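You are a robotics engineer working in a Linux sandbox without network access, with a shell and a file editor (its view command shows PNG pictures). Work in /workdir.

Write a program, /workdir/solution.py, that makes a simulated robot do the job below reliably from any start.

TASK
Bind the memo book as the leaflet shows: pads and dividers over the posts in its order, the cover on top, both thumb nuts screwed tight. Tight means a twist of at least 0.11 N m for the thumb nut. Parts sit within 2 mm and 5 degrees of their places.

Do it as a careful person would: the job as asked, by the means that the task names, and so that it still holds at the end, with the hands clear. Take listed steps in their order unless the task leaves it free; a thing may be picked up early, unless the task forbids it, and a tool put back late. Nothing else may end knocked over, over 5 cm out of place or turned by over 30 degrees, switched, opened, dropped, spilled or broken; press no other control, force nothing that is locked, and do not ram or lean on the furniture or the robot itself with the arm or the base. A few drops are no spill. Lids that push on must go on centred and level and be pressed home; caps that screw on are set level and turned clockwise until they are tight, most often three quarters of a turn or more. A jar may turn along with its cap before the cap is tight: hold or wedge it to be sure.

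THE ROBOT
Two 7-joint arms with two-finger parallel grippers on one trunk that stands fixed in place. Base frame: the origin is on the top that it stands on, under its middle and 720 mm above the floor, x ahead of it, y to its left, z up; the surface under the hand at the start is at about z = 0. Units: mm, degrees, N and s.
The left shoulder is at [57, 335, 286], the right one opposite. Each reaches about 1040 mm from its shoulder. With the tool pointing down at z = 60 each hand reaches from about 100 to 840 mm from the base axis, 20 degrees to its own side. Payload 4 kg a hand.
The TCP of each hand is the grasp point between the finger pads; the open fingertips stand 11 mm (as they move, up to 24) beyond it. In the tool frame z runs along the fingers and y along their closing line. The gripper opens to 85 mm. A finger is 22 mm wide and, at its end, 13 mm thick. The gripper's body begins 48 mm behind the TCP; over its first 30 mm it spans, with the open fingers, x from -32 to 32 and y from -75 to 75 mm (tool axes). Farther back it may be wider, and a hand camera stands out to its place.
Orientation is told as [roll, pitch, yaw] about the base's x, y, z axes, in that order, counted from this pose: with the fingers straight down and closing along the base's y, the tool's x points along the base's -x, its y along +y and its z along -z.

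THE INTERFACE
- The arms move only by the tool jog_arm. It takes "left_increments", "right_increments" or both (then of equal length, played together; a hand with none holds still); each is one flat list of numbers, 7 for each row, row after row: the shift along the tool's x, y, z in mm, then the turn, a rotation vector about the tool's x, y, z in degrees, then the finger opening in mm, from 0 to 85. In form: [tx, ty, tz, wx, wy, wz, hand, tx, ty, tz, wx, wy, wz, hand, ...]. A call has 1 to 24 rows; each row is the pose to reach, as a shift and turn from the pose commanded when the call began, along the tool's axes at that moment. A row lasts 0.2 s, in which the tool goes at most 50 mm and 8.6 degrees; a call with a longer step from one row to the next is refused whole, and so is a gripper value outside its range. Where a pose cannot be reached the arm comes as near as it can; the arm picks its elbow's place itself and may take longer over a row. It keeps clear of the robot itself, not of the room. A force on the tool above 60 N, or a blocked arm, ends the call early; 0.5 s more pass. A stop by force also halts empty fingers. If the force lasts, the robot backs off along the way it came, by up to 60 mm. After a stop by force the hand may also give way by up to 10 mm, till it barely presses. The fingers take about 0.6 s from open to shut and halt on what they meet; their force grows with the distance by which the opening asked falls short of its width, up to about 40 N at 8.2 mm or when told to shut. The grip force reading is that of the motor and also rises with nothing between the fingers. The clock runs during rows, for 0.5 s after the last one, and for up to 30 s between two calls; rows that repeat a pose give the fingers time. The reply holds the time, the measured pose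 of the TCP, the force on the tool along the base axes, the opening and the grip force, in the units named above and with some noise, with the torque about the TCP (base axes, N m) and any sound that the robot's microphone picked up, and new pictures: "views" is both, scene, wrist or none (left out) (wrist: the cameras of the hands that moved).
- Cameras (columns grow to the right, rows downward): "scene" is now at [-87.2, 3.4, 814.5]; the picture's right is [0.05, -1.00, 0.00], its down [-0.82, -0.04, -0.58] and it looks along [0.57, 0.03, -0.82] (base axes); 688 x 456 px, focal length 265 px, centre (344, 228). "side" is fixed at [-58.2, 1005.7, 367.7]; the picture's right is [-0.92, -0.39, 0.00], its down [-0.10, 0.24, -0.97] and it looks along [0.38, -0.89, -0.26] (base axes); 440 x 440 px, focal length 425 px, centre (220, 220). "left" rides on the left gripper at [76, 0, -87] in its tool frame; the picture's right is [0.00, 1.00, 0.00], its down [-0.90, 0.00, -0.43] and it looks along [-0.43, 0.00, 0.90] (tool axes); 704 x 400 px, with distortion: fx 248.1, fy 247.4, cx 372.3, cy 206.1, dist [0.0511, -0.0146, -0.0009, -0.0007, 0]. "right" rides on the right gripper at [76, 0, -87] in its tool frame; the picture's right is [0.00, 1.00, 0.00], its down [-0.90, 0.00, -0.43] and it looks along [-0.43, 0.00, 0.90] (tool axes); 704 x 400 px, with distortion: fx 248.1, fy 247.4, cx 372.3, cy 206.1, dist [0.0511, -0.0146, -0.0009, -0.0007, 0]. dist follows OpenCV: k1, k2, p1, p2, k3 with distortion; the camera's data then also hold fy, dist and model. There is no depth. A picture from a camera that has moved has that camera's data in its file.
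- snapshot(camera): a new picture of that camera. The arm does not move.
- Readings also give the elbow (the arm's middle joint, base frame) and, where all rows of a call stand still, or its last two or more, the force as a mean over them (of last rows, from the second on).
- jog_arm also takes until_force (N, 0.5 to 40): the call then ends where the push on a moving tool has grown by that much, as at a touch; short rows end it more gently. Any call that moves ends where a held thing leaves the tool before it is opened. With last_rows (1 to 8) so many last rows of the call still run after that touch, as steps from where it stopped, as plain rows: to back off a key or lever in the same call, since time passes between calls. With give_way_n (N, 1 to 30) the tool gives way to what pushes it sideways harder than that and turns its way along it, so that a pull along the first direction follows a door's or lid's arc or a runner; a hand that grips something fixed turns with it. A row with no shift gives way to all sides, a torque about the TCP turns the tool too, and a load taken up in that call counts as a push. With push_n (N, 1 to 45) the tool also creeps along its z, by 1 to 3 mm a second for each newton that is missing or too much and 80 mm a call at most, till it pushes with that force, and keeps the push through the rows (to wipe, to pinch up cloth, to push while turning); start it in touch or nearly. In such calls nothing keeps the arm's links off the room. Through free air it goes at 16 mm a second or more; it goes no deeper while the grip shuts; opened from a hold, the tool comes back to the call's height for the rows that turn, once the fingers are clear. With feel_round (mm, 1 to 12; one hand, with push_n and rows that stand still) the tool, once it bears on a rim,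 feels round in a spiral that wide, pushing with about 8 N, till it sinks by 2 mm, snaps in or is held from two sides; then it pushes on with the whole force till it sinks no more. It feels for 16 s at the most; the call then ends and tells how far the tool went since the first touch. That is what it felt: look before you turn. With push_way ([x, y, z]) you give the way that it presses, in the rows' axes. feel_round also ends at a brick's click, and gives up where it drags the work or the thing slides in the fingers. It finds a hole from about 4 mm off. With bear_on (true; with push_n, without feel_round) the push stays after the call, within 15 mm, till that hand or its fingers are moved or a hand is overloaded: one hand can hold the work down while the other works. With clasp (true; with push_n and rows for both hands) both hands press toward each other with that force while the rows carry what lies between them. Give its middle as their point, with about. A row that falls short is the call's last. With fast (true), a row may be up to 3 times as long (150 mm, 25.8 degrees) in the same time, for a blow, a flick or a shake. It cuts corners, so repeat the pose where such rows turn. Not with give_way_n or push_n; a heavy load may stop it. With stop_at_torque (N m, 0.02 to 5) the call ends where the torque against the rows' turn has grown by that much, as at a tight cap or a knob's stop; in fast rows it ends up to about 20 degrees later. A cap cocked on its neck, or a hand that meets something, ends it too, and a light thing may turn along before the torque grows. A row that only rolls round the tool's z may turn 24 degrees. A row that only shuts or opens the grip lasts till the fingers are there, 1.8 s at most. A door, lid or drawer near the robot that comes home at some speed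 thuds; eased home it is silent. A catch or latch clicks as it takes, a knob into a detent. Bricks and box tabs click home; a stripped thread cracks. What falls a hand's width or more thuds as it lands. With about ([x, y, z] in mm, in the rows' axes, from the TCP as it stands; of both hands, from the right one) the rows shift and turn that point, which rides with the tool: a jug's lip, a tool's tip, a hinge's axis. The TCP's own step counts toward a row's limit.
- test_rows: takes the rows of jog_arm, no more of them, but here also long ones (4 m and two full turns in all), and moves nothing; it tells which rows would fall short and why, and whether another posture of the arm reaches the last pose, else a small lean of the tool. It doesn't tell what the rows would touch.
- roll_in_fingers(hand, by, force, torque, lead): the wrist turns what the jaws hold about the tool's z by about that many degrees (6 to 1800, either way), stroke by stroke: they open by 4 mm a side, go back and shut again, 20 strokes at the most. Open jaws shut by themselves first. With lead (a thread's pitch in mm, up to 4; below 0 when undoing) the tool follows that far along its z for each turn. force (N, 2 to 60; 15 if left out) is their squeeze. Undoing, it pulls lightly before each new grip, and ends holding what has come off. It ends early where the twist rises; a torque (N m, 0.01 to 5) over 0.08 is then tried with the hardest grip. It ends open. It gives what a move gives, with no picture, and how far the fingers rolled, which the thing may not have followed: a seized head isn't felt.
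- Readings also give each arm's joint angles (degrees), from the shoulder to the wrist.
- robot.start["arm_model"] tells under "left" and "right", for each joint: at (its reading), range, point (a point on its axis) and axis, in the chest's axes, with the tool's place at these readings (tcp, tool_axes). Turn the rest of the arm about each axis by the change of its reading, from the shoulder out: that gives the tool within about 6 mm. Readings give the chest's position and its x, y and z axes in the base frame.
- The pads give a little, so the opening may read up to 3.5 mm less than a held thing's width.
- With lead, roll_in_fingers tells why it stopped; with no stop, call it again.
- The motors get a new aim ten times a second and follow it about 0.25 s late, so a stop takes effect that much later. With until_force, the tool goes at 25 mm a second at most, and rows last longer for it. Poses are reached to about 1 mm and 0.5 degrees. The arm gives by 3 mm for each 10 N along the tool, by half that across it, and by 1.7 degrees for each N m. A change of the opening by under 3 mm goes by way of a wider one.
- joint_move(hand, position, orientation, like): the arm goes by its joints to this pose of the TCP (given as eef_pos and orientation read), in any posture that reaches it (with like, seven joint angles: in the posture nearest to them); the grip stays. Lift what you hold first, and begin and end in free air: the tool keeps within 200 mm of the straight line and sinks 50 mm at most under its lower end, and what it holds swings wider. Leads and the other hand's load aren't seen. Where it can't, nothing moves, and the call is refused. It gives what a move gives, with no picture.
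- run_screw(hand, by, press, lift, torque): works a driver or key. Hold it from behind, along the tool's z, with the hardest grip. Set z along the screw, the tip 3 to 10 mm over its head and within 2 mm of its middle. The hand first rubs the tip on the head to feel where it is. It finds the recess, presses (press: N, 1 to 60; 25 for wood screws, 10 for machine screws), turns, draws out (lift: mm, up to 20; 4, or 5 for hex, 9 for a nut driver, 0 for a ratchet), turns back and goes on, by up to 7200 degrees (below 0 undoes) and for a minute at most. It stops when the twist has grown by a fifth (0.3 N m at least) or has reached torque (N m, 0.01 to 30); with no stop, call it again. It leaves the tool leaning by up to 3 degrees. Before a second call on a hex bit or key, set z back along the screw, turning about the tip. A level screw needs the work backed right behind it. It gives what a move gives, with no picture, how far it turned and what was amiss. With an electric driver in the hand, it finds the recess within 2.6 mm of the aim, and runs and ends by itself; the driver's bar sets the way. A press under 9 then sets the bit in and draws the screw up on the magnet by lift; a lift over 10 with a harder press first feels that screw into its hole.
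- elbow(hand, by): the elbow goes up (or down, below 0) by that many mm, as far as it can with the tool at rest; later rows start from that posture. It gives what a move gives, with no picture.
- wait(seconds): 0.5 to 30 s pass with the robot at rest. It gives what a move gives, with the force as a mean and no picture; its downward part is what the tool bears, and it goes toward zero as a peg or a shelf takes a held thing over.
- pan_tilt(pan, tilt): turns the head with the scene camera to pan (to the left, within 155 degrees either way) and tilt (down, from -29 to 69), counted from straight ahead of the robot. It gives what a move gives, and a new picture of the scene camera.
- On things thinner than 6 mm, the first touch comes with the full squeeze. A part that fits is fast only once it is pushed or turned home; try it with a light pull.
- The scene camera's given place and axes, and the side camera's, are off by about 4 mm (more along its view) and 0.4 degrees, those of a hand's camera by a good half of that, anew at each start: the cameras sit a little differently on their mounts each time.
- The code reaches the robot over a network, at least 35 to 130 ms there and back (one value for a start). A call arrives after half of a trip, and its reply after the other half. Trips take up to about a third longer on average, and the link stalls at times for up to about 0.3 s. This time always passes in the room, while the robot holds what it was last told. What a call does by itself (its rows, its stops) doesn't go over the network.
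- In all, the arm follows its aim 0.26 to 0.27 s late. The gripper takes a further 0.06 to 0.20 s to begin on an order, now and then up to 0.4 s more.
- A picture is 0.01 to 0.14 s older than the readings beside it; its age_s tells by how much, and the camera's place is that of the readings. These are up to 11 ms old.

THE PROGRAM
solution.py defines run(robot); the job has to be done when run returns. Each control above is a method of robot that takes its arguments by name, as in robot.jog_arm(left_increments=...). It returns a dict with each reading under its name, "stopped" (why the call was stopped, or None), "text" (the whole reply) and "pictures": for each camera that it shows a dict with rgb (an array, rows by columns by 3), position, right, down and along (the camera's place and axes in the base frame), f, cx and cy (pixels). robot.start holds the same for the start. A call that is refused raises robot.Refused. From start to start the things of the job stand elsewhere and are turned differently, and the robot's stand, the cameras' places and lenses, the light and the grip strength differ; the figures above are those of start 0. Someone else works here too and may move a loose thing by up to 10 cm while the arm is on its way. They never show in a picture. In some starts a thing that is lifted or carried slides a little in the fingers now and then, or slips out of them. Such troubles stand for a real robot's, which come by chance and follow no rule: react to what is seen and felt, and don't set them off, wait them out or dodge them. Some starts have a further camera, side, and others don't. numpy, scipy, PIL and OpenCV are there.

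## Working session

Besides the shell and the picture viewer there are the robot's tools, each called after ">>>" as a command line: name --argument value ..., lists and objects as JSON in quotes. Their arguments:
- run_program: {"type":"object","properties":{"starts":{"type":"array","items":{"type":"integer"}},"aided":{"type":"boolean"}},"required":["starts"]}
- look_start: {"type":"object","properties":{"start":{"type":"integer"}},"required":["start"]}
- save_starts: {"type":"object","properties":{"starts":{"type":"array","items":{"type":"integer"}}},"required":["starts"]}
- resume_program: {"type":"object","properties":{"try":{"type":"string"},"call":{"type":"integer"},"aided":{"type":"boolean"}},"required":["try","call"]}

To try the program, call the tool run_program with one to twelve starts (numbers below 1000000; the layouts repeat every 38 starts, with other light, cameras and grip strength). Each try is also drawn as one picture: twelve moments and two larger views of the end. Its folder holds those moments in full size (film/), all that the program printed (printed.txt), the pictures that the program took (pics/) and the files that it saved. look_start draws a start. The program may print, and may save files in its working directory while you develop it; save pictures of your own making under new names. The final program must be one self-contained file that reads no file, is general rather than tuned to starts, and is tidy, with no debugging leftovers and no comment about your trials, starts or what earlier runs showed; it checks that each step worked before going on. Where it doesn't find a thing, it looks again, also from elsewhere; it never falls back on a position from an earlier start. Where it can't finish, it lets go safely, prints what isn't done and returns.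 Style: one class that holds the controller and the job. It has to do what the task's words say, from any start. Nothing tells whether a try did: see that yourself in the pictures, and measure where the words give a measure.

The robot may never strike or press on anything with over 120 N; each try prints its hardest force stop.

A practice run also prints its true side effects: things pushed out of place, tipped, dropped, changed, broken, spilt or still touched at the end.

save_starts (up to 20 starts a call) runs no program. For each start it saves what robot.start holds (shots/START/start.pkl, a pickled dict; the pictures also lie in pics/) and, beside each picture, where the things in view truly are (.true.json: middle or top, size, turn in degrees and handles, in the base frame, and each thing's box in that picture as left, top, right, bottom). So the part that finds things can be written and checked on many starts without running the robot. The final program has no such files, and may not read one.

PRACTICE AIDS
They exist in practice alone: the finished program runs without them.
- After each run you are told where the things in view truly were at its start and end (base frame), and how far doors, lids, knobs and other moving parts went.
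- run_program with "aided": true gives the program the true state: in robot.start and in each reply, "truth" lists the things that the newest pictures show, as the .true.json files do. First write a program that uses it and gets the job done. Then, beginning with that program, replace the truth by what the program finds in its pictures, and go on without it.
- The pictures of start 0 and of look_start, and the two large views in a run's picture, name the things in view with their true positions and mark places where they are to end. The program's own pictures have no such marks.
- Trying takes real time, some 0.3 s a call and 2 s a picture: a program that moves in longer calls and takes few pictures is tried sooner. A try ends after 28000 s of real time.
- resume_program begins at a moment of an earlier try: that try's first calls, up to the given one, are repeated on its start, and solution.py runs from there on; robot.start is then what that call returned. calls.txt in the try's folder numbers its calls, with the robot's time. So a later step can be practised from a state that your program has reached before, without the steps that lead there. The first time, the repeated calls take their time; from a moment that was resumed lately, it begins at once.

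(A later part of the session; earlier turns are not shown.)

```bash
cd /workdir; for s in 13 89 51; do cat runs/014_start$s/res.txt; tail -1 runs/014_start$s/log.txt; done; tail -8 dev/mem.log
```

```text
pitch5 dz-1 roll0 s9 ok1 ez-0.5 er0.1 closed w55.8 F3.7 | up w46.6 true [0.0, 2.0] t0 -
pitch5 dz0 roll0 s9 ok1 ez0.2 er-0.3 closed w46.2 F9.0 | up w47.3 true [0.0, 2.0] t0 -
pitch5 dz0.7 roll0 s9 ok1 ez0.6 er-0.0 closed w47.4 F6.0 | up w47.0 true [0.0, 2.0] t0 -
pitch10 dz-1 roll0 s9 ok1 ez-0.0 er0.0 closed w56.0 F3.5 | up w56.0 true [29.0, 31.0] t0 HELD
pitch10 dz0 roll0 s9 ok1 ez-0.3 er0.0 closed w55.9 F3.2 | up w55.9 true [30.0, 32.0] t0 HELD
pitch10 dz0.7 roll0 s9 ok1 ez-0.2 er0.0 closed w56.0 F0.0 | up w56.0 true [31.0, 33.0] t0 HELD
pitch15 dz-1 roll0 s9 ok1 ez0.1 er0.1 closed w56.3 F3.2 | up w56.3 true [29.0, 31.0] t0 HELD
pitch15 dz0 roll0 s9 ok1 ez0.6 er-0.1 closed w55.8 F1.1 | up w55.8 true [29.0, 31.0] t0 HELD
pitch15 dz0.7 roll0 s9 ok1 ez-1.0 er0.1 closed w56.0 F-0.2 | up w56.0 true [29.0, 32.0] t0 HELD
pitch22 dz-1 roll0 s9 ok1 ez-0.3 er-0.1 closed w56.3 F4.3 | up w56.3 true [29.0, 31.0] t0 HELD
pitch22 dz0 roll0 s9 ok1 ez0.1 er0.0 closed w56.0 F0.3 | up w56.0 true [30.0, 32.0] t0 HELD
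pitch22 dz0.7 roll0 s9 ok1 ez-0.5 er-0.1 closed w56.2 F-0.7 | up w56.2 true [30.0, 32.0] t0 HELD
pitch15 dz-1 roll1.5 s9 ok1 ez-0.1 er-0.1 closed w48.7 F8.2 | up w47.4 true [0.0, 2.0] t0 -
pitch15 dz-2 roll1.5 s9 ok1 ez-0.4 er0.1 closed w49.6 F9.3 | up w46.7 true [0.0, 2.0] t0 -
pitch-15 dz-1 roll0 s9 ok1 ez-0.1 er0.4 closed w56.1 F5.0 | up w56.1 true [29.0, 31.0] t0 HELD
pitch10 dz-1 roll1.5 s9 ok1 ez-0.4 er-0.2 closed w48.3 F9.3 | up w46.9 true [0.0, 2.0] t0 -
pitch22 dz-1 roll1.5 s9 ok1 ez0.2 er-0.4 closed w48.7 F9.5 | up w46.8 true [0.0, 2.0] t0 -
pitch0 dz-2 roll0 s9 ok1 ez0.0 er0.1 closed w49.4 F13.6 | up w46.6 true [0.0, 2.0] t0 -
pitch0 dz-1 roll0 s9 ok1 ez-0.7 er0.1 closed w48.5 F12.7 | up w46.7 true [0.0, 2.0] t0 -
pitch0 dz-2 roll1 s9 ok1 ez0.6 er-0.3 closed w48.1 F10.2 | up w46.5 true [0.0, 2.0] t0 -
pitch15 dz-1 roll0 s4 ok1 ez0.0 er0.0 closed w56.1 F3.1 | up w56.1 true [30.0, 32.0] t0 HELD
pitch15 dz0.7 roll0 s4 ok1 ez-0.1 er0.1 closed w55.5 F0.4 | up w52.1 true [0.0, 2.0] t0 -
pitch15 dz1.3 roll0 s9 ok1 ez0.8 er0.0 closed w47.4 F4.2 | up w46.8 true [0.0, 2.0] t0 -
pitch-22 dz-1 roll0 s9 ok1 ez-0.3 er0.1 closed w56.2 F5.7 | up w56.2 true [28.0, 30.0] t0 HELD
 370.2  END real 474 cpu 2 pics 0
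pitch8 dz-1.5 roll0 s9 ok1 ez0.9 er-0.3 closed w56.1 F6.0 | up w56.1 true [27.0, 29.0] t0 HELD
pitch8 dz-0.5 roll0 s9 ok1 ez-0.2 er-0.1 closed w56.2 F3.1 | up w56.2 true [28.0, 30.0] t0 HELD
pitch12 dz-1.5 roll0 s9 ok1 ez0.3 er0.1 closed w56.2 F4.2 | up w56.2 true [29.0, 32.0] t0 HELD
pitch12 dz-0.5 roll0 s9 ok1 ez-0.4 er-0.0 closed w56.1 F3.5 | up w56.1 true [29.0, 31.0] t0 HELD
pitch18 dz-1.5 roll0 s9 ok1 ez0.1 er-0.4 closed w56.2 F5.8 | up w56.2 true [29.0, 31.0] t0 HELD
pitch18 dz-0.5 roll0 s9 ok1 ez-0.3 er-0.1 closed w55.9 F3.3 | up w55.9 true [29.0, 31.0] t0 HELD
pitch30 dz-1.5 roll0 s9 ok1 ez-0.2 er-0.2 closed w56.0 F5.8 | up w56.0 true [28.0, 31.0] t0 HELD
pitch30 dz-0.5 roll0 s9 ok1 ez-0.2 er0.2 closed w55.8 F1.9 | up w55.8 true [28.0, 31.0] t0 HELD
pitch-12 dz-1.5 roll0 s9 ok1 ez0.1 er-0.0 closed w56.1 F4.0 | up w56.1 true [29.0, 31.0] t0 HELD
pitch-12 dz-0.5 roll0 s9 ok1 ez-0.5 er-0.1 closed w55.9 F2.9 | up w55.9 true [29.0, 31.0] t0 HELD
pitch-18 dz-1.5 roll0 s9 ok1 ez-0.4 er-0.0 closed w56.0 F4.9 | up w56.0 true [27.0, 29.0] t0 HELD
pitch-18 dz-0.5 roll0 s9 ok1 ez0.8 er0.1 closed w56.0 F2.0 | up w56.0 true [31.0, 33.0] t0 HELD
pitch15 dz-1 roll-3 s9 ok1 ez0.1 er0.0 closed w48.0 F6.4 | up w46.9 true [0.0, 2.0] t0 -
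pitch15 dz-1 roll-2 s9 ok1 ez-0.4 er-0.3 closed w48.7 F7.6 | up w46.7 true [0.0, 2.0] t0 -
pitch15 dz-1 roll-1 s9 ok1 ez-0.3 er-0.1 closed w41.7 F8.1 | up w48.2 true [0.0, 2.0] t0 -
pitch15 dz-1 roll1 s9 ok1 ez-0.9 er-0.4 closed w56.2 F3.3 | up w56.2 true [28.0, 31.0] t0 HELD
pitch15 dz-1 roll2 s9 ok1 ez0.5 er-0.3 closed w48.4 F4.3 | up w46.8 true [0.0, 2.0] t0 -
pitch15 dz-1 roll3 s9 ok1 ez-0.3 er-0.0 closed w47.4 F5.9 | up w46.9 true [0.0, 2.0] t0 -
pitch15 dz-1 roll0 s9 ok1 ez0.1 er-0.2 closed w55.9 F4.8 | up w55.9 true [29.0, 32.0] t0 HELD
pitch15 dz-1 roll0 s9 ok1 ez-0.2 er-0.2 closed w56.0 F5.3 | up w56.0 true [28.0, 30.0] t0 HELD
pitch15 dz-1 roll0 s9 ok1 ez0.4 er-0.2 closed w55.8 F2.4 | up w55.8 true [29.0, 32.0] t0 HELD
pitch15 dz-1 roll0 s9 ok1 ez0.0 er-0.1 closed w56.3 F4.5 | up w56.3 true [29.0, 31.0] t0 HELD
pitch15 dz-1 roll0 s9 ok1 ez0.1 er-0.1 closed w55.9 F4.4 | up w55.9 true [29.0, 31.0] t0 HELD
pitch15 dz-1 roll0 s9 ok1 ez0.1 er-0.2 closed w55.7 F3.1 | up w55.7 true [29.0, 31.0] t0 HELD
 392.0  END real 503 cpu 2 pics 0
pitch5 dz-1 roll0 s9 ok1 ez-0.1 er-0.4 closed w58.1 F4.5 | up w58.1 true [29.0, 32.0] t0 HELD
pitch5 dz0 roll0 s9 ok1 ez0.0 er0.1 closed w58.1 F1.6 | up w58.1 true [29.0, 32.0] t0 HELD
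pitch5 dz0.7 roll0 s9 ok1 ez0.3 er-0.2 closed w47.6 F10.9 | up w49.0 true [0.0, 3.0] t0 -
pitch10 dz-1 roll0 s9 ok1 ez0.1 er-0.1 closed w58.0 F3.0 | up w58.0 true [29.0, 32.0] t0 HELD
pitch10 dz0 roll0 s9 ok1 ez0.2 er0.1 closed w58.0 F0.8 | up w58.0 true [30.0, 33.0] t0 HELD
pitch10 dz0.7 roll0 s9 ok1 ez0.1 er-0.1 closed w58.3 F-0.1 | up w58.3 true [31.0, 35.0] t0 HELD
pitch15 dz-1 roll0 s9 ok1 ez0.6 er0.1 closed w58.0 F3.8 | up w58.0 true [29.0, 33.0] t0 HELD
pitch15 dz0 roll0 s9 ok1 ez0.4 er-0.2 closed w57.9 F-0.3 | up w57.9 true [30.0, 33.0] t0 HELD
pitch15 dz0.7 roll0 s9 ok1 ez0.6 er-0.4 closed w57.9 F0.2 | up w57.9 true [30.0, 33.0] t0 HELD
pitch22 dz-1 roll0 s9 ok1 ez-0.2 er0.4 closed w57.6 F4.6 | up w57.6 true [28.0, 31.0] t0 HELD
pitch22 dz0 roll0 s9 ok1 ez-0.6 er0.3 closed w58.1 F3.2 | up w58.1 true [29.0, 33.0] t0 HELD
pitch22 dz0.7 roll0 s9 ok1 ez-0.4 er-0.0 closed w57.9 F-0.1 | up w57.9 true [31.0, 34.0] t0 HELD
pitch15 dz-1 roll1.5 s9 ok1 ez-0.0 er0.0 closed w58.0 F2.3 | up w58.0 true [29.0, 32.0] t0 HELD
pitch15 dz-2 roll1.5 s9 ok1 ez0.4 er0.1 closed w58.0 F5.1 | up w58.0 true [27.0, 31.0] t0 HELD
pitch-15 dz-1 roll0 s9 ok1 ez-0.3 er-0.0 closed w58.0 F3.2 | up w58.0 true [29.0, 32.0] t0 HELD
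pitch10 dz-1 roll1.5 s9 ok1 ez-0.2 er0.1 closed w57.9 F2.8 | up w57.9 true [29.0, 32.0] t0 HELD
pitch22 dz-1 roll1.5 s9 ok1 ez0.2 er-0.6 closed w58.4 F1.7 | up w58.4 true [29.0, 32.0] t0 HELD
pitch0 dz-2 roll0 s9 ok1 ez-0.4 er-0.2 closed w58.1 F5.6 | up w58.1 true [29.0, 32.0] t0 HELD
pitch0 dz-1 roll0 s9 ok1 ez0.9 er-0.1 closed w58.1 F2.7 | up w58.1 true [29.0, 32.0] t0 HELD
pitch0 dz-2 roll1 s9 ok1 ez0.2 er0.0 closed w58.0 F5.3 | up w58.0 true [28.0, 32.0] t1 HELD
pitch15 dz-1 roll0 s4 ok1 ez-0.8 er-0.2 closed w58.0 F5.3 | up w58.0 true [29.0, 32.0] t0 HELD
pitch15 dz0.7 roll0 s4 ok1 ez0.6 er-0.0 closed w58.2 F-0.1 | up w58.2 true [29.0, 32.0] t0 HELD
pitch15 dz1.3 roll0 s9 ok1 ez-0.2 er-0.0 closed w57.8 F0.3 | up w57.8 true [30.0, 33.0] t0 HELD
pitch-22 dz-1 roll0 s9 ok1 ez-0.9 er0.0 closed w57.9 F5.1 | up w57.9 true [28.0, 31.0] t0 HELD
 432.8  END real 557 cpu 2 pics 0
tail: cannot open 'dev/mem.log' for reading: No such file or directory
```

```bash
cd /workdir; wc -l dev/parts/*.py; cat dev/mk.sh dev/x.sh; cat dev/parts/a_head.py dev/parts/b_geom.py dev/parts/c_cam.py
```

```text
    42 dev/parts/a_head.py
   170 dev/parts/b_geom.py
    38 dev/parts/c_cam.py
   238 dev/parts/d_fit.py
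   287 dev/parts/e_find.py
    66 dev/parts/f_leaflet.py
   211 dev/parts/g_grasp.py
   274 dev/parts/m_motion.py
   171 dev/parts/n_world.py
   253 dev/parts/o_pick.py
   187 dev/parts/p_job.py
  1937 total
#!/bin/bash
cd /workdir; cat dev/parts/*.py > solution.py
[ "$1" = final ] || cat dev/trace.py >> solution.py
python -m py_compile solution.py && (python -m pyflakes solution.py 2>/dev/null | head); wc -l solution.py
#!/bin/bash
cd /workdir; cat dev/parts/*.py dev/trace.py dev/exp/base.py dev/exp/$1.py > solution.py; python -m py_compile solution.py
"""Binds the memo book: threads the pages over the posts in the leaflet's order and screws both nuts tight.

Units are mm, degrees and N. A pose is a 4 x 4 matrix in the base frame. A sheet's frame lies in its middle, with x
along its length, y toward its holes and z out of its face; the book's frame is that of the back cover's face.
"""
import itertools
from types import SimpleNamespace

import cv2
import numpy as np
from scipy import ndimage
from scipy.optimize import least_squares, linear_sum_assignment, linprog
from scipy.spatial.transform import Rotation

HANDS = ("left", "right")
SIDE = {"left": 1, "right": -1}
UP = np.array([0.0, 0.0, 1.0])
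TOOL_DOWN = np.diag([-1.0, 1.0, -1.0])

PADS = ("pink", "yellow", "green", "blue")
DIVIDERS = ("orange", "teal", "purple")
PAGES = PADS + DIVIDERS
SHEET_SIZE = {**dict.fromkeys(PADS, (118.0, 56.0, 8.0)), **dict.fromkeys(DIVIDERS, (118.0, 56.0, 2.0)),
              "cover": (120.0, 58.0, 3.0)}
TAB_PLACE = {"orange": 18.0, "teal": 0.0, "purple": -18.0}
HOLES = np.array([[-40.0, 18.0], [40.0, 18.0]])
HOLE_RADIUS = 3.5
BOOK_FACE, POST_TOP, POST_RADIUS, TIP_RADIUS = 8.0, 57.0, 2.5, 1.5
REST_SIZE, NUT_BOARD_SIZE = (330.0, 120.0, 6.0), (110.0, 40.0, 8.0)
NUT_RADIUS, NUT_HEIGHT, THREAD_PITCH = 10.3, 15.0, 0.8
TIGHT, TIGHTEN_TO = 0.11, 0.16

# Against the table's grey: hue, its spread, weakest and strongest tint, darkest and lightest brightness.
COLOURS = {"pink": (-33, 18, 0.06, 0.33, 0.05, 9), "yellow": (22, 7, 0.08, 0.65, 0.15, 9),
           "green": (62, 30, 0.06, 0.27, 0.0, 9), "blue": (180, 18, 0.06, 0.28, -0.3, 9),
           "orange": (13, 8, 0.15, 1.4, -0.1, 9), "teal": (147, 12, 0.2, 1.4, -9, 9),
           "purple": (-105, 18, 0.14, 0.6, -0.5, 9), "crimson": (-42, 11, 0.3, 1.6, -9, 9),
           "cover": (-38, 14, 0.15, 1.6, -9, 9), "wood": (-3, 5, 0.15, 0.75, -9, 0.2), "brass": (17, 5, 0.45, 1.4, -9, 0.4)}
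SHEET_HUES = {"pink": (-31, 20), "yellow": (21, 10), "green": (66, 30), "blue": (180, 24), "orange": (7, 10),
              "teal": (147, 15), "purple": (-105, 25), "cover": (-38, 25)}
PRINTED_HUES = {"pink": (-48, 12), "yellow": (22, 7), "green": (87, 18), "blue": (-178, 11), "orange": (1, 7),
                "teal": (150, 11), "purple": (-121, 15)}

# ---------------------------------------------------------------------------------------------------------- poses

def turn(vector):
    """Rotation matrix of a rotation vector in degrees."""
    return cv2.Rodrigues(np.radians(np.asarray(vector, float)))[0]


def turn_vector(rotation):
    return Rotation.from_matrix(rotation).as_rotvec(degrees=True)


def frame(position=(0, 0, 0), rotation=np.eye(3)):
    pose = np.eye(4)
    pose[:3, :3], pose[:3, 3] = rotation, position
    return pose


def inverse(pose):
    return frame(-pose[:3, :3].T @ pose[:3, 3], pose[:3, :3].T)


def apply(pose, points):
    return np.asarray(points, float) @ pose[:3, :3].T + pose[:3, 3]


def shifted(pose, shift):
    return frame(pose[:3, 3] + shift, pose[:3, :3])


def step_pose(step):
    """Pose of a shift followed by a rotation vector."""
    return frame(step[:3], turn(step[3:6]))


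def pose_gap(a, b):
    """Distance and angle between two poses."""
    return np.linalg.norm(a[:3, 3] - b[:3, 3]), np.linalg.norm(turn_vector(a[:3, :3].T @ b[:3, :3]))


def unit(vector):
    return vector / np.maximum(np.linalg.norm(vector, axis=-1, keepdims=True), 1e-9)


def wrap(angle):
    return (angle + 180) % 360 - 180


def heading(vector):
    return np.degrees(np.arctan2(vector[1], vector[0]))


def tilt_of(axis):
    return np.degrees(np.arccos(np.clip(abs(axis[2]), 0, 1)))


def tool_pose(position, yaw, pitch=0.0):
    """A tool that points down; a positive pitch raises its camera's side."""
    return frame(position, turn(UP * yaw) @ TOOL_DOWN @ turn([0, pitch, 0]))


def yaw_and_lean(pose):
    """Splits a tool's orientation into its yaw and the rotation vector that leans it from the vertical."""
    axis = np.cross(-UP, pose[:3, 2])
    lean = unit(axis) * np.degrees(np.arctan2(np.linalg.norm(axis), -pose[2, 2]))
    return heading((turn(-lean) @ pose[:3, :3] @ TOOL_DOWN)[:, 0]), lean


def line(start, end, step=45.0, turn_step=8.0):
    """Poses along the straight way from one pose to another, without the first."""
    distance, angle = pose_gap(start, end)
    count = max(1, int(np.ceil(max(distance / step, angle / turn_step))))
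    change = turn_vector(start[:3, :3].T @ end[:3, :3])
    return [frame(start[:3, 3] + (end[:3, 3] - start[:3, 3]) * u, start[:3, :3] @ turn(change * u))
            for u in np.arange(1, count + 1) / count]


def grid(*axes):
    return np.array(list(itertools.product(*axes)), float)


def box(pose, size):
    return pose, np.asarray(size, float) / 2


def box_distance(points, solid):
    """Signed distance of points from a box."""
    pose, half = solid
    beyond = np.abs((points - pose[:3, 3]) @ pose[:3, :3]) - half
    return np.linalg.norm(np.maximum(beyond, 0), axis=-1) + np.minimum(beyond.max(-1), 0)


# -------------------------------------------------------------------------------------------------- arm and hand

def arm_state(model, joints):
    """Tool pose, joint places and joint axes in the base frame."""
    pose, places, axes = model.chest, [], []
    for point, axis, angle in zip(model.points, model.axes, joints - model.at):
        places.append(pose[:3, :3] @ point + pose[:3, 3])
        axes.append(pose[:3, :3] @ axis)
        rotation = turn(axis * angle)
        pose = pose @ frame(point - rotation @ point, rotation)
    return pose @ model.tool, np.array(places), np.array(axes)


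def follow(model, joints, target, rounds=2):
    """Joint angles after the smallest joint motion toward a pose, as the arm's controller makes it."""
    for _ in range(rounds):
        pose, places, axes = arm_state(model, joints)
        jacobian = np.vstack([np.cross(axes, pose[:3, 3] - places).T / 1000, axes.T])
        error = np.r_[(target[:3, 3] - pose[:3, 3]) / 1000, cv2.Rodrigues(target[:3, :3] @ pose[:3, :3].T)[0][:, 0]]
        change = np.degrees(jacobian.T @ np.linalg.solve(jacobian @ jacobian.T + 1e-5 * np.eye(6), error))
        joints = joints + change * min(1.0, 25 / max(np.abs(change).max(), 1e-9))
    return joints


def wrist_reach(model, tool):
    return np.linalg.norm(tool[:3, 3] - tool[:3, 2] * model.hand_length - model.shoulder)


def within_reach(model, tool):
    return 245 < wrist_reach(model, tool) < model.upper_arm + model.forearm - 8


def upright_posture(model, target):
    """Joint angles that reach a pose with the elbow up, or None where the wrist is out of reach."""
    if not within_reach(model, target):
        return None
    wrist = apply(target, [0, 0, -model.hand_length]) - model.shoulder
    reach, upper, fore = np.linalg.norm(wrist), model.upper_arm, model.forearm
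    bend = np.degrees(np.arccos((reach ** 2 - upper ** 2 - fore ** 2) / (2 * upper * fore)))
    rise = np.degrees(np.arcsin(wrist[2] / reach) + np.arccos((upper ** 2 + reach ** 2 - fore ** 2) / (2 * upper * reach)))
    signs = np.sign(model.axes[[0, 6], 2]) * -1
    joints = np.array([-heading(wrist) * signs[0], 90 - rise, 0, bend, 0, 90 + rise - bend,
                       wrap(180 - yaw_and_lean(target)[0] + heading(wrist)) * signs[1]])
    joints = follow(model, joints, target, 8)
    joints[6] = wrap(joints[6])
    return joints if pose_gap(arm_state(model, joints)[0], target)[0] < 2 else None


def joint_room(model, joints):
    """Degrees left to the nearest joint limit."""
    return min((joints - model.limits[:, 0]).min(), (model.limits[:, 1] - joints).min())


def fingertip(opening):
    """How far the fingertips stand beyond the TCP."""
    return float(np.interp(opening, [0, 21, 40, 56, 62, 66.5, 70, 78, 85],
                           [24.5, 24.1, 22.4, 19.7, 18.4, 17.3, 16.2, 13.7, 11.0]))


def hand_spheres(opening):
    """Spheres (x, y, z, radius in the tool frame) that cover the hand and the wrist."""
    half, tip = opening / 2, fingertip(opening)
    pair = [(0, half + 5, tip - 11, 12), (0, half + 12, tip - 36, 16), (0, half + 18, tip - 60, 18), (0, 40, -80, 26)]
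    return np.array([(x, y * sign, z, r) for x, y, z, r in pair for sign in (-1, 1)]
                    + [(0, 0, -85, 42), (0, 0, -135, 42), (0, 0, -190, 46), (0, 0, -250, 50), (0, 0, -310, 55),
                       (80, 0, -100, 32), (50, -25, -170, 28), (50, 25, -170, 28)], float)


def link_spheres(model, joints):
    """Spheres on the elbow and on the middles of the upper arm and the forearm, in the base frame."""
    shoulder, elbow, wrist = arm_state(model, joints)[1][[1, 3, 5]]
    return np.array([(*elbow, 62), (*(elbow + wrist) / 2, 55), (*(elbow + shoulder) / 2, 60)])


def clearance(poses, spheres, solids):
    """The least gap between boxes and spheres that ride on a frame through some poses."""
    centres = np.array([apply(pose, spheres[:, :3]) for pose in poses])
    return min((box_distance(centres, solid) - spheres[:, 3]).min() for solid in solids)

# -------------------------------------------------------------------------------------------------------- cameras

def camera_pose(view):
    return view.tool @ view.mount


def project(view, points, camera=None):
    """Pixels of points in the base frame; those outside of the lens's field come out far outside the picture."""
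    camera = camera_pose(view) if camera is None else camera
    local = (np.asarray(points, float) - camera[:3, 3]) @ camera[:3, :3]
    depth = np.maximum(local[..., 2], 1e-3)
    x, y = local[..., 0] / depth, local[..., 1] / depth
    k1, k2, p1, p2, k3 = view.dist
    r2 = np.minimum(x * x + y * y, 3.4)
    radial = 1 + r2 * (k1 + r2 * (k2 + r2 * k3))
    u = view.lens[0, 0] * (x * radial + 2 * p1 * x * y + p2 * (r2 + 2 * x * x)) + view.lens[0, 2]
    v = view.lens[1, 1] * (y * radial + 2 * p2 * x * y + p1 * (r2 + 2 * y * y)) + view.lens[1, 2]
    return np.clip(np.stack([u, v], -1), -2000, 2000)


def on_level(view, pixels, z):
    """Where the rays of pixels meet the level plane at height z."""
    pixels = np.asarray(pixels, float)
    flat = cv2.undistortPoints(pixels.reshape(-1, 1, 2), view.lens, view.dist)[:, 0]
    camera = camera_pose(view)
    rays = np.c_[flat, np.ones(len(flat))] @ camera[:3, :3].T
    points = camera[:3, 3] + rays * ((z - camera[2, 3]) / np.minimum(rays[:, 2:], -1e-3))
    return points.reshape(pixels.shape[:-1] + (3,))


def sample(image, pixels, smooth=True):
    """Values of an image at pixels, zero outside of it."""
    shape = pixels.shape[:-1]
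    flat = pixels.reshape(-1, shape[-1], 2).astype(np.float32)
    values = cv2.remap(image, flat, None, cv2.INTER_LINEAR if smooth else cv2.INTER_NEAREST)
    return values.reshape(shape + image.shape[2:])
```

```bash
cd /workdir; cat dev/parts/g_grasp.py
```

```text
# ------------------------------------------------------------------------------------------------- planning grasps

HOVER = frame((0, 0, -75))
HAND_BODY = hand_spheres(0)[6:]
TABLE = box(frame((0, 0, -50)), (4000, 4000, 100))


def title(name):
    return {"cover": "front cover", "nut": "thumb nut"}.get(name) or f"{name} {'pad' if name in PADS else 'divider'}"


def width_of(name):
    return 2 * NUT_RADIUS if name == "nut" else SHEET_SIZE[name][1]


def boxes_of(thing):
    """Boxes that fill a sheet, a nut or a wooden board."""
    pose = thing.pose
    if thing.name == "nut":
        return [box(pose, (2 * NUT_RADIUS, 2 * NUT_RADIUS, NUT_HEIGHT))]
    if thing.name == "rest":
        return [box(pose, REST_SIZE), *(box(pose @ frame((0, y, 9)), (REST_SIZE[0], 8, 12)) for y in (-50, 50))]
    if thing.name == "nut board":
        return [box(pose, NUT_BOARD_SIZE), *(box(pose @ frame((x, 0, 8)), (24, 8, 8)) for x in (-28, 28))]
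    tabs = [box(pose @ frame((65.5, TAB_PLACE[thing.name], 0)), (13, 18, 2))] if thing.name in DIVIDERS else []
    return [sheet_box(thing), *tabs]


def corners_of(thing):
    return np.vstack([apply(pose, grid(*[(-1, 1)] * 3) * half) for pose, half in boxes_of(thing)])


def gap_between(first, second):
    return min(box_distance(corners_of(one), solid).min() for one, other in ((first, second), (second, first)) for solid in boxes_of(other))


def height_map(solids, centre, radius=120, cell=1.0):
    """The height of the table or of the highest box on it, over a square round a place."""
    steps = np.arange(-radius, radius + cell, cell)
    feet = np.dstack([*np.meshgrid(centre[0] + steps, centre[1] + steps), np.zeros((len(steps),) * 2)])
    heights = np.zeros(feet.shape[:2], np.float32)
    for pose, half in solids:
        if box_distance(centre, (pose, half)) < radius * 1.5:
            foot, reach = apply(inverse(pose), feet), 1 / np.where(np.abs(pose[2, :3]) < 1e-6, 1e-6, pose[2, :3])
            first, second = (-half - foot) * reach, (half - foot) * reach
            enter, leave = np.minimum(first, second).max(-1), np.maximum(first, second).min(-1)
            heights = np.maximum(heights, np.where(enter < leave, leave, 0).astype(np.float32))
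    return SimpleNamespace(corner=centre[:2] - radius, cell=cell, heights={0: heights})


def height_at(ground, points, margin=0):
    """The ground's height under points, with everything on it widened by a margin."""
    if margin not in ground.heights:
        size = 2 * round(margin / ground.cell) + 1
        ground.heights[margin] = cv2.dilate(ground.heights[0], cv2.getStructuringElement(cv2.MORPH_ELLIPSE, (size, size)))
    heights = ground.heights[margin]
    cells = np.clip(np.round((points[..., :2] - ground.corner) / ground.cell).astype(int), 0, len(heights) - 1)
    return heights[cells[..., 1], cells[..., 0]]


def lies_on(upper, lower):
    """Whether a thing lies on a sheet, wholly or with an edge."""
    if upper.name == "nut":
        points = upper.pose[None, :3, 3]
    else:
        length, width, height = SHEET_SIZE[upper.name]
        points = apply(upper.pose, grid(np.linspace(-1, 1, 40) * (length / 2 - 2), np.linspace(-1, 1, 20) * (width / 2 - 2), [height / 2]))
    under = height_at(height_map(boxes_of(lower), lower.pose[:3, 3], 80), points)
    bias = 3 * ((lower.name in DIVIDERS) - (upper.name in DIVIDERS))
    return bool(under.any() and (points[:, 2] - under)[under > 0].mean() + bias > 1)


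def underside_of(name):
    length, width, height = SHEET_SIZE[name]
    return grid(np.linspace(-1, 1, 30) * (length / 2 - 1.5), np.linspace(-1, 1, 14) * (width / 2 - 1.5), [-height / 2])


def grounded(sheet, ground):
    """A sheet's pose, moved up or down a little till it rests on the ground."""
    underside = apply(sheet.pose, underside_of(sheet.name))
    gap = (underside[:, 2] - height_at(ground, underside)).min()
    return shifted(sheet.pose, -UP * gap) if -3 < gap < 4 else sheet.pose


def dropped(name, pose, ground):
    """The pose in which a sheet would come to rest on the ground under a pose."""
    level, points = frame(pose[:3, 3] * [1, 1, 0], turn(UP * heading(pose[:3, 0]))), underside_of(name) * [1, 1, 0]
    rise_x, rise_y, height = linprog(UP, -(points + UP), -height_at(ground, apply(level, points)), bounds=(None, None)).x
    return level @ frame(UP * (height + SHEET_SIZE[name][2] / 2), turn(np.degrees(np.arctan([rise_y, -rise_x, 0]))))


def finger_points(opening):
    """Points on both fingertips and on the fingers' outer sides, in the tool frame."""
    half, tip = opening / 2, fingertip(opening)
    finger = np.vstack([grid(np.linspace(-11, 11, 6), half + np.linspace(0.5, 9.5, 4), [tip]),
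                        *(grid((-x, 0, x), [half + y], [tip - z]) for x, y, z in ((11, 13, 7), (13, 18, 28), (20, 26, 40)))])
    return np.vstack([finger, finger * [1, -1, 1]])


def finger_room(ground, tools, openings, margin, table=0.0):
    """How much farther each tool could go along its z before its fingers meet the table or come near a thing on it."""
    fingers = np.vstack([finger_points(opening) for opening in openings])
    points = np.einsum("nij,kj->nki", tools[:, :3, :3], fingers) + tools[:, None, :3, 3]
    heights = height_at(ground, points, margin)
    return (points[..., 2] - np.where(heights > 0, heights + 1, table)).min(1) / -tools[:, 2, 2]


def weigh_grasps(ground, tools, costs, width, opening, wanted, enough):
    """Grasps that reach down a thing's sides as far as wanted or as the ground lets them, bearing lightly on the table."""
    bite, sure_bite, depth = (wanted + np.minimum(0, finger_room(ground, tools, (width, opening), margin, table))
                              for margin, table in ((1, 0), (3, 0), (1, -0.8)))
    costs = costs + 10 * ramp(bite, enough, 0) + 2.5 * ramp(sure_bite, bite, bite - enough) + 0.5 * ramp(bite, wanted, 0)
    return [SimpleNamespace(tool=tools[i] @ frame((0, 0, depth[i] - wanted)), cost=costs[i], width=width, opening=opening, bite=bite[i])
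            for i in np.flatnonzero(bite > min(0.75 * enough, 2.3 + 0.35 * (enough - 3)))]


def sheet_grasps(sheet, ground):
    """Ways to take a sheet across its width: along it, rolled about its length and pitched about the closing line."""
    _, width, height = SHEET_SIZE[sheet.name]
    pose, offsets, grasps = grounded(sheet, ground), np.arange(-52, 53, 4.0), []
    upright_roll = np.degrees(np.arctan2(-pose[2, 1], pose[2, 2]))
    wanted = min(height + 2.5, 6.5)
    for roll, pitch in itertools.product(sorted({0, -5, 5, *np.round(upright_roll * np.array([0.25, 0.5, 0.75, 1]))}), range(-30, 31, 10)):
        rotation = turn([roll, 0, 0]) @ turn([0, pitch, 0]) @ TOOL_DOWN
        rims = np.array([[0, -width, height], [0, width, height]]) / 2 @ rotation
        span = np.abs(rotation[:, 1]) @ [0, width, height]
        depth = (rims[:, 2] - rims[:, 0] * rotation[0, 2] / rotation[0, 0]).max() + wanted - fingertip(span)
        tools = np.array([pose @ frame((x, 0, 0), rotation) @ frame((0, 0, depth)) for x in offsets])
        costs = (offsets / 28) ** 2 + abs(roll) / 9 + abs(pitch) / 14 + tilt_of(tools[0, :3, 2]) / 60
        for play, extra in ((13, 0), (7, 0.9)) if tilt_of(tools[0, :3, 2]) < 42 else ():
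            grasps += weigh_grasps(ground, tools, costs + extra, span, span + play, wanted, min(height, 5))
    for grasp in grasps:
        grasp.grip = inverse(grasp.tool) @ pose
    return grasps


def nut_grasps(nut, ground):
    """Ways to take a nut by its round side; a lying one is taken at a slant, so that the wrist can turn it upright."""
    middle, width = nut.pose[:3, 3], 2 * NUT_RADIUS
    if nut.upright:
        turns, beyond = grid(np.arange(0, 180, 15), (0, -15, 15, -28, 28)), 3.5
    else:
        turns, beyond = grid([heading(nut.pose[:3, 2])], (20, 30, 40, 50)), 3.0
    tools = np.array([tool_pose(middle, yaw, pitch) @ frame((0, 0, beyond - fingertip(width))) for yaw, pitch in turns])
    grasps = [grasp for play, extra in ((20, 0), (9, 1)) for grasp in weigh_grasps(
        ground, tools, np.abs(turns[:, 1]) / 14 + extra, width, width + play, 11.0, 11.0)]
    for grasp in grasps:
        grasp.grip = inverse(grasp.tool) @ nut.pose
    return grasps


def sheet_pushes(sheet, ground):
    """Ways to shove a sheet with the shut fingertips, each with the pose in which it would then lie."""
    pose, half, pushes = grounded(sheet, ground), np.array(SHEET_SIZE[sheet.name]) / 2, []
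    underside = apply(pose, underside_of(sheet.name))
    sides = [(0, -1), (1, -1), (1, 1)] + [(0, 1)] * (sheet.name not in DIVIDERS)
    for (axis, sign), slant, distance in itertools.product(sides, (0, -18, 18), (30, 55, 80)):
        inward = -sign * np.eye(3)[axis]
        spot = -half[axis] / np.cos(np.radians(slant)) * (turn(UP * slant) @ inward) + UP * half[2]
        facing = unit(pose[:3, :3] @ inward * [1, 1, 0])
        shifts = np.outer(np.arange(0, distance + 6, 5.0), turn(UP * slant) @ facing)
        if (height_at(ground, underside + shifts[:, None]) > np.maximum(underside[:, 2], 0) + 2).any():
            continue
        tool = tool_pose(apply(pose, spot) * [1, 1, 0] - 16 * facing + UP * fingertip(0), heading(facing))
        lift = -finger_room(ground, np.array([shifted(tool, shift) for shift in shifts]), [0], 2, 0.5).min()
        result = dropped(sheet.name, shifted(pose, shifts[-2]), ground)
        if min(apply(pose, spot)[2], apply(result, spot)[2]) > lift + 1.3:
            pushes.append(SimpleNamespace(tool=shifted(tool, UP * lift), shift=shifts[-1], result=result,
                                          cost=2 + distance / 50 + abs(slant) / 30))
    return pushes


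def overhang(name, grip, width):
    """How far the fingertips stand out under a sheet that they hold."""
    tips = apply(inverse(grip), grid((-11, 11), (-width / 2, width / 2), [fingertip(width)]))
    return -tips[:, 2].min() - SHEET_SIZE[name][2] / 2


def level_pitch(grip):
    """The tool's pitch at which a held sheet's length is level, or a held nut upright."""
    return np.degrees(np.arctan2(grip[0, 2], -grip[2, 2]))


def setting_pitch(grip):
    """As near to that as the table lets the hand and its camera come."""
    return float(np.clip(level_pitch(grip), -35, 55))


def hanging_depth(held, tool):
    """How far the fingertips or the held thing reach below the TCP."""
    corners = corners_of(SimpleNamespace(name=held.name, pose=tool @ held.grip))
    return tool[2, 3] - np.vstack([corners, apply(tool, finger_points(held.width))])[:, 2].min()


def same_grasp(first, second):
    return np.linalg.norm((first - second)[:3, 3]) < 11 and abs(first[:3, 1] @ second[:3, 1]) > 0.97


def fit_held(view, name, guess):
    """A thing between the fingers, which may have slid or swung since it was last seen there."""
    if name == "nut":
        leeway, slips = (4, 4, 0.8, 1, 1, 0), [frame((x, 0, 0)) for x in (0, -6, 6)]
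        poses = [fit_outline([view], NUT_OUTLINE, view.tool @ slip @ inverse(view.tool) @ guess, leeway, (8, 4, 2.5), "brass") for slip in slips]
        return max((SimpleNamespace(pose=pose, score=support([view], NUT_OUTLINE, pose, "brass").rim) for pose in poses), key=lambda fit: fit.score)
    near = fit_sheet([view], name, [guess], leeway=(4, 1, 3, 4, 4, 1), reaches=(6, 4, 2.5, 2.5))
    if near.score > 0.8:
        return near
    slips = [guess @ frame((x, 0, 0), turn([0, pitch, 0])) for x, pitch in itertools.product((0, -9, 9, -18, 18), (0, -10, 10))]
    return max((near, fit_sheet([view], name, slips, leeway=(10, 1, 5, 8, 10, 1), reaches=(16, 8, 4, 2.5))), key=lambda fit: fit.score)
```

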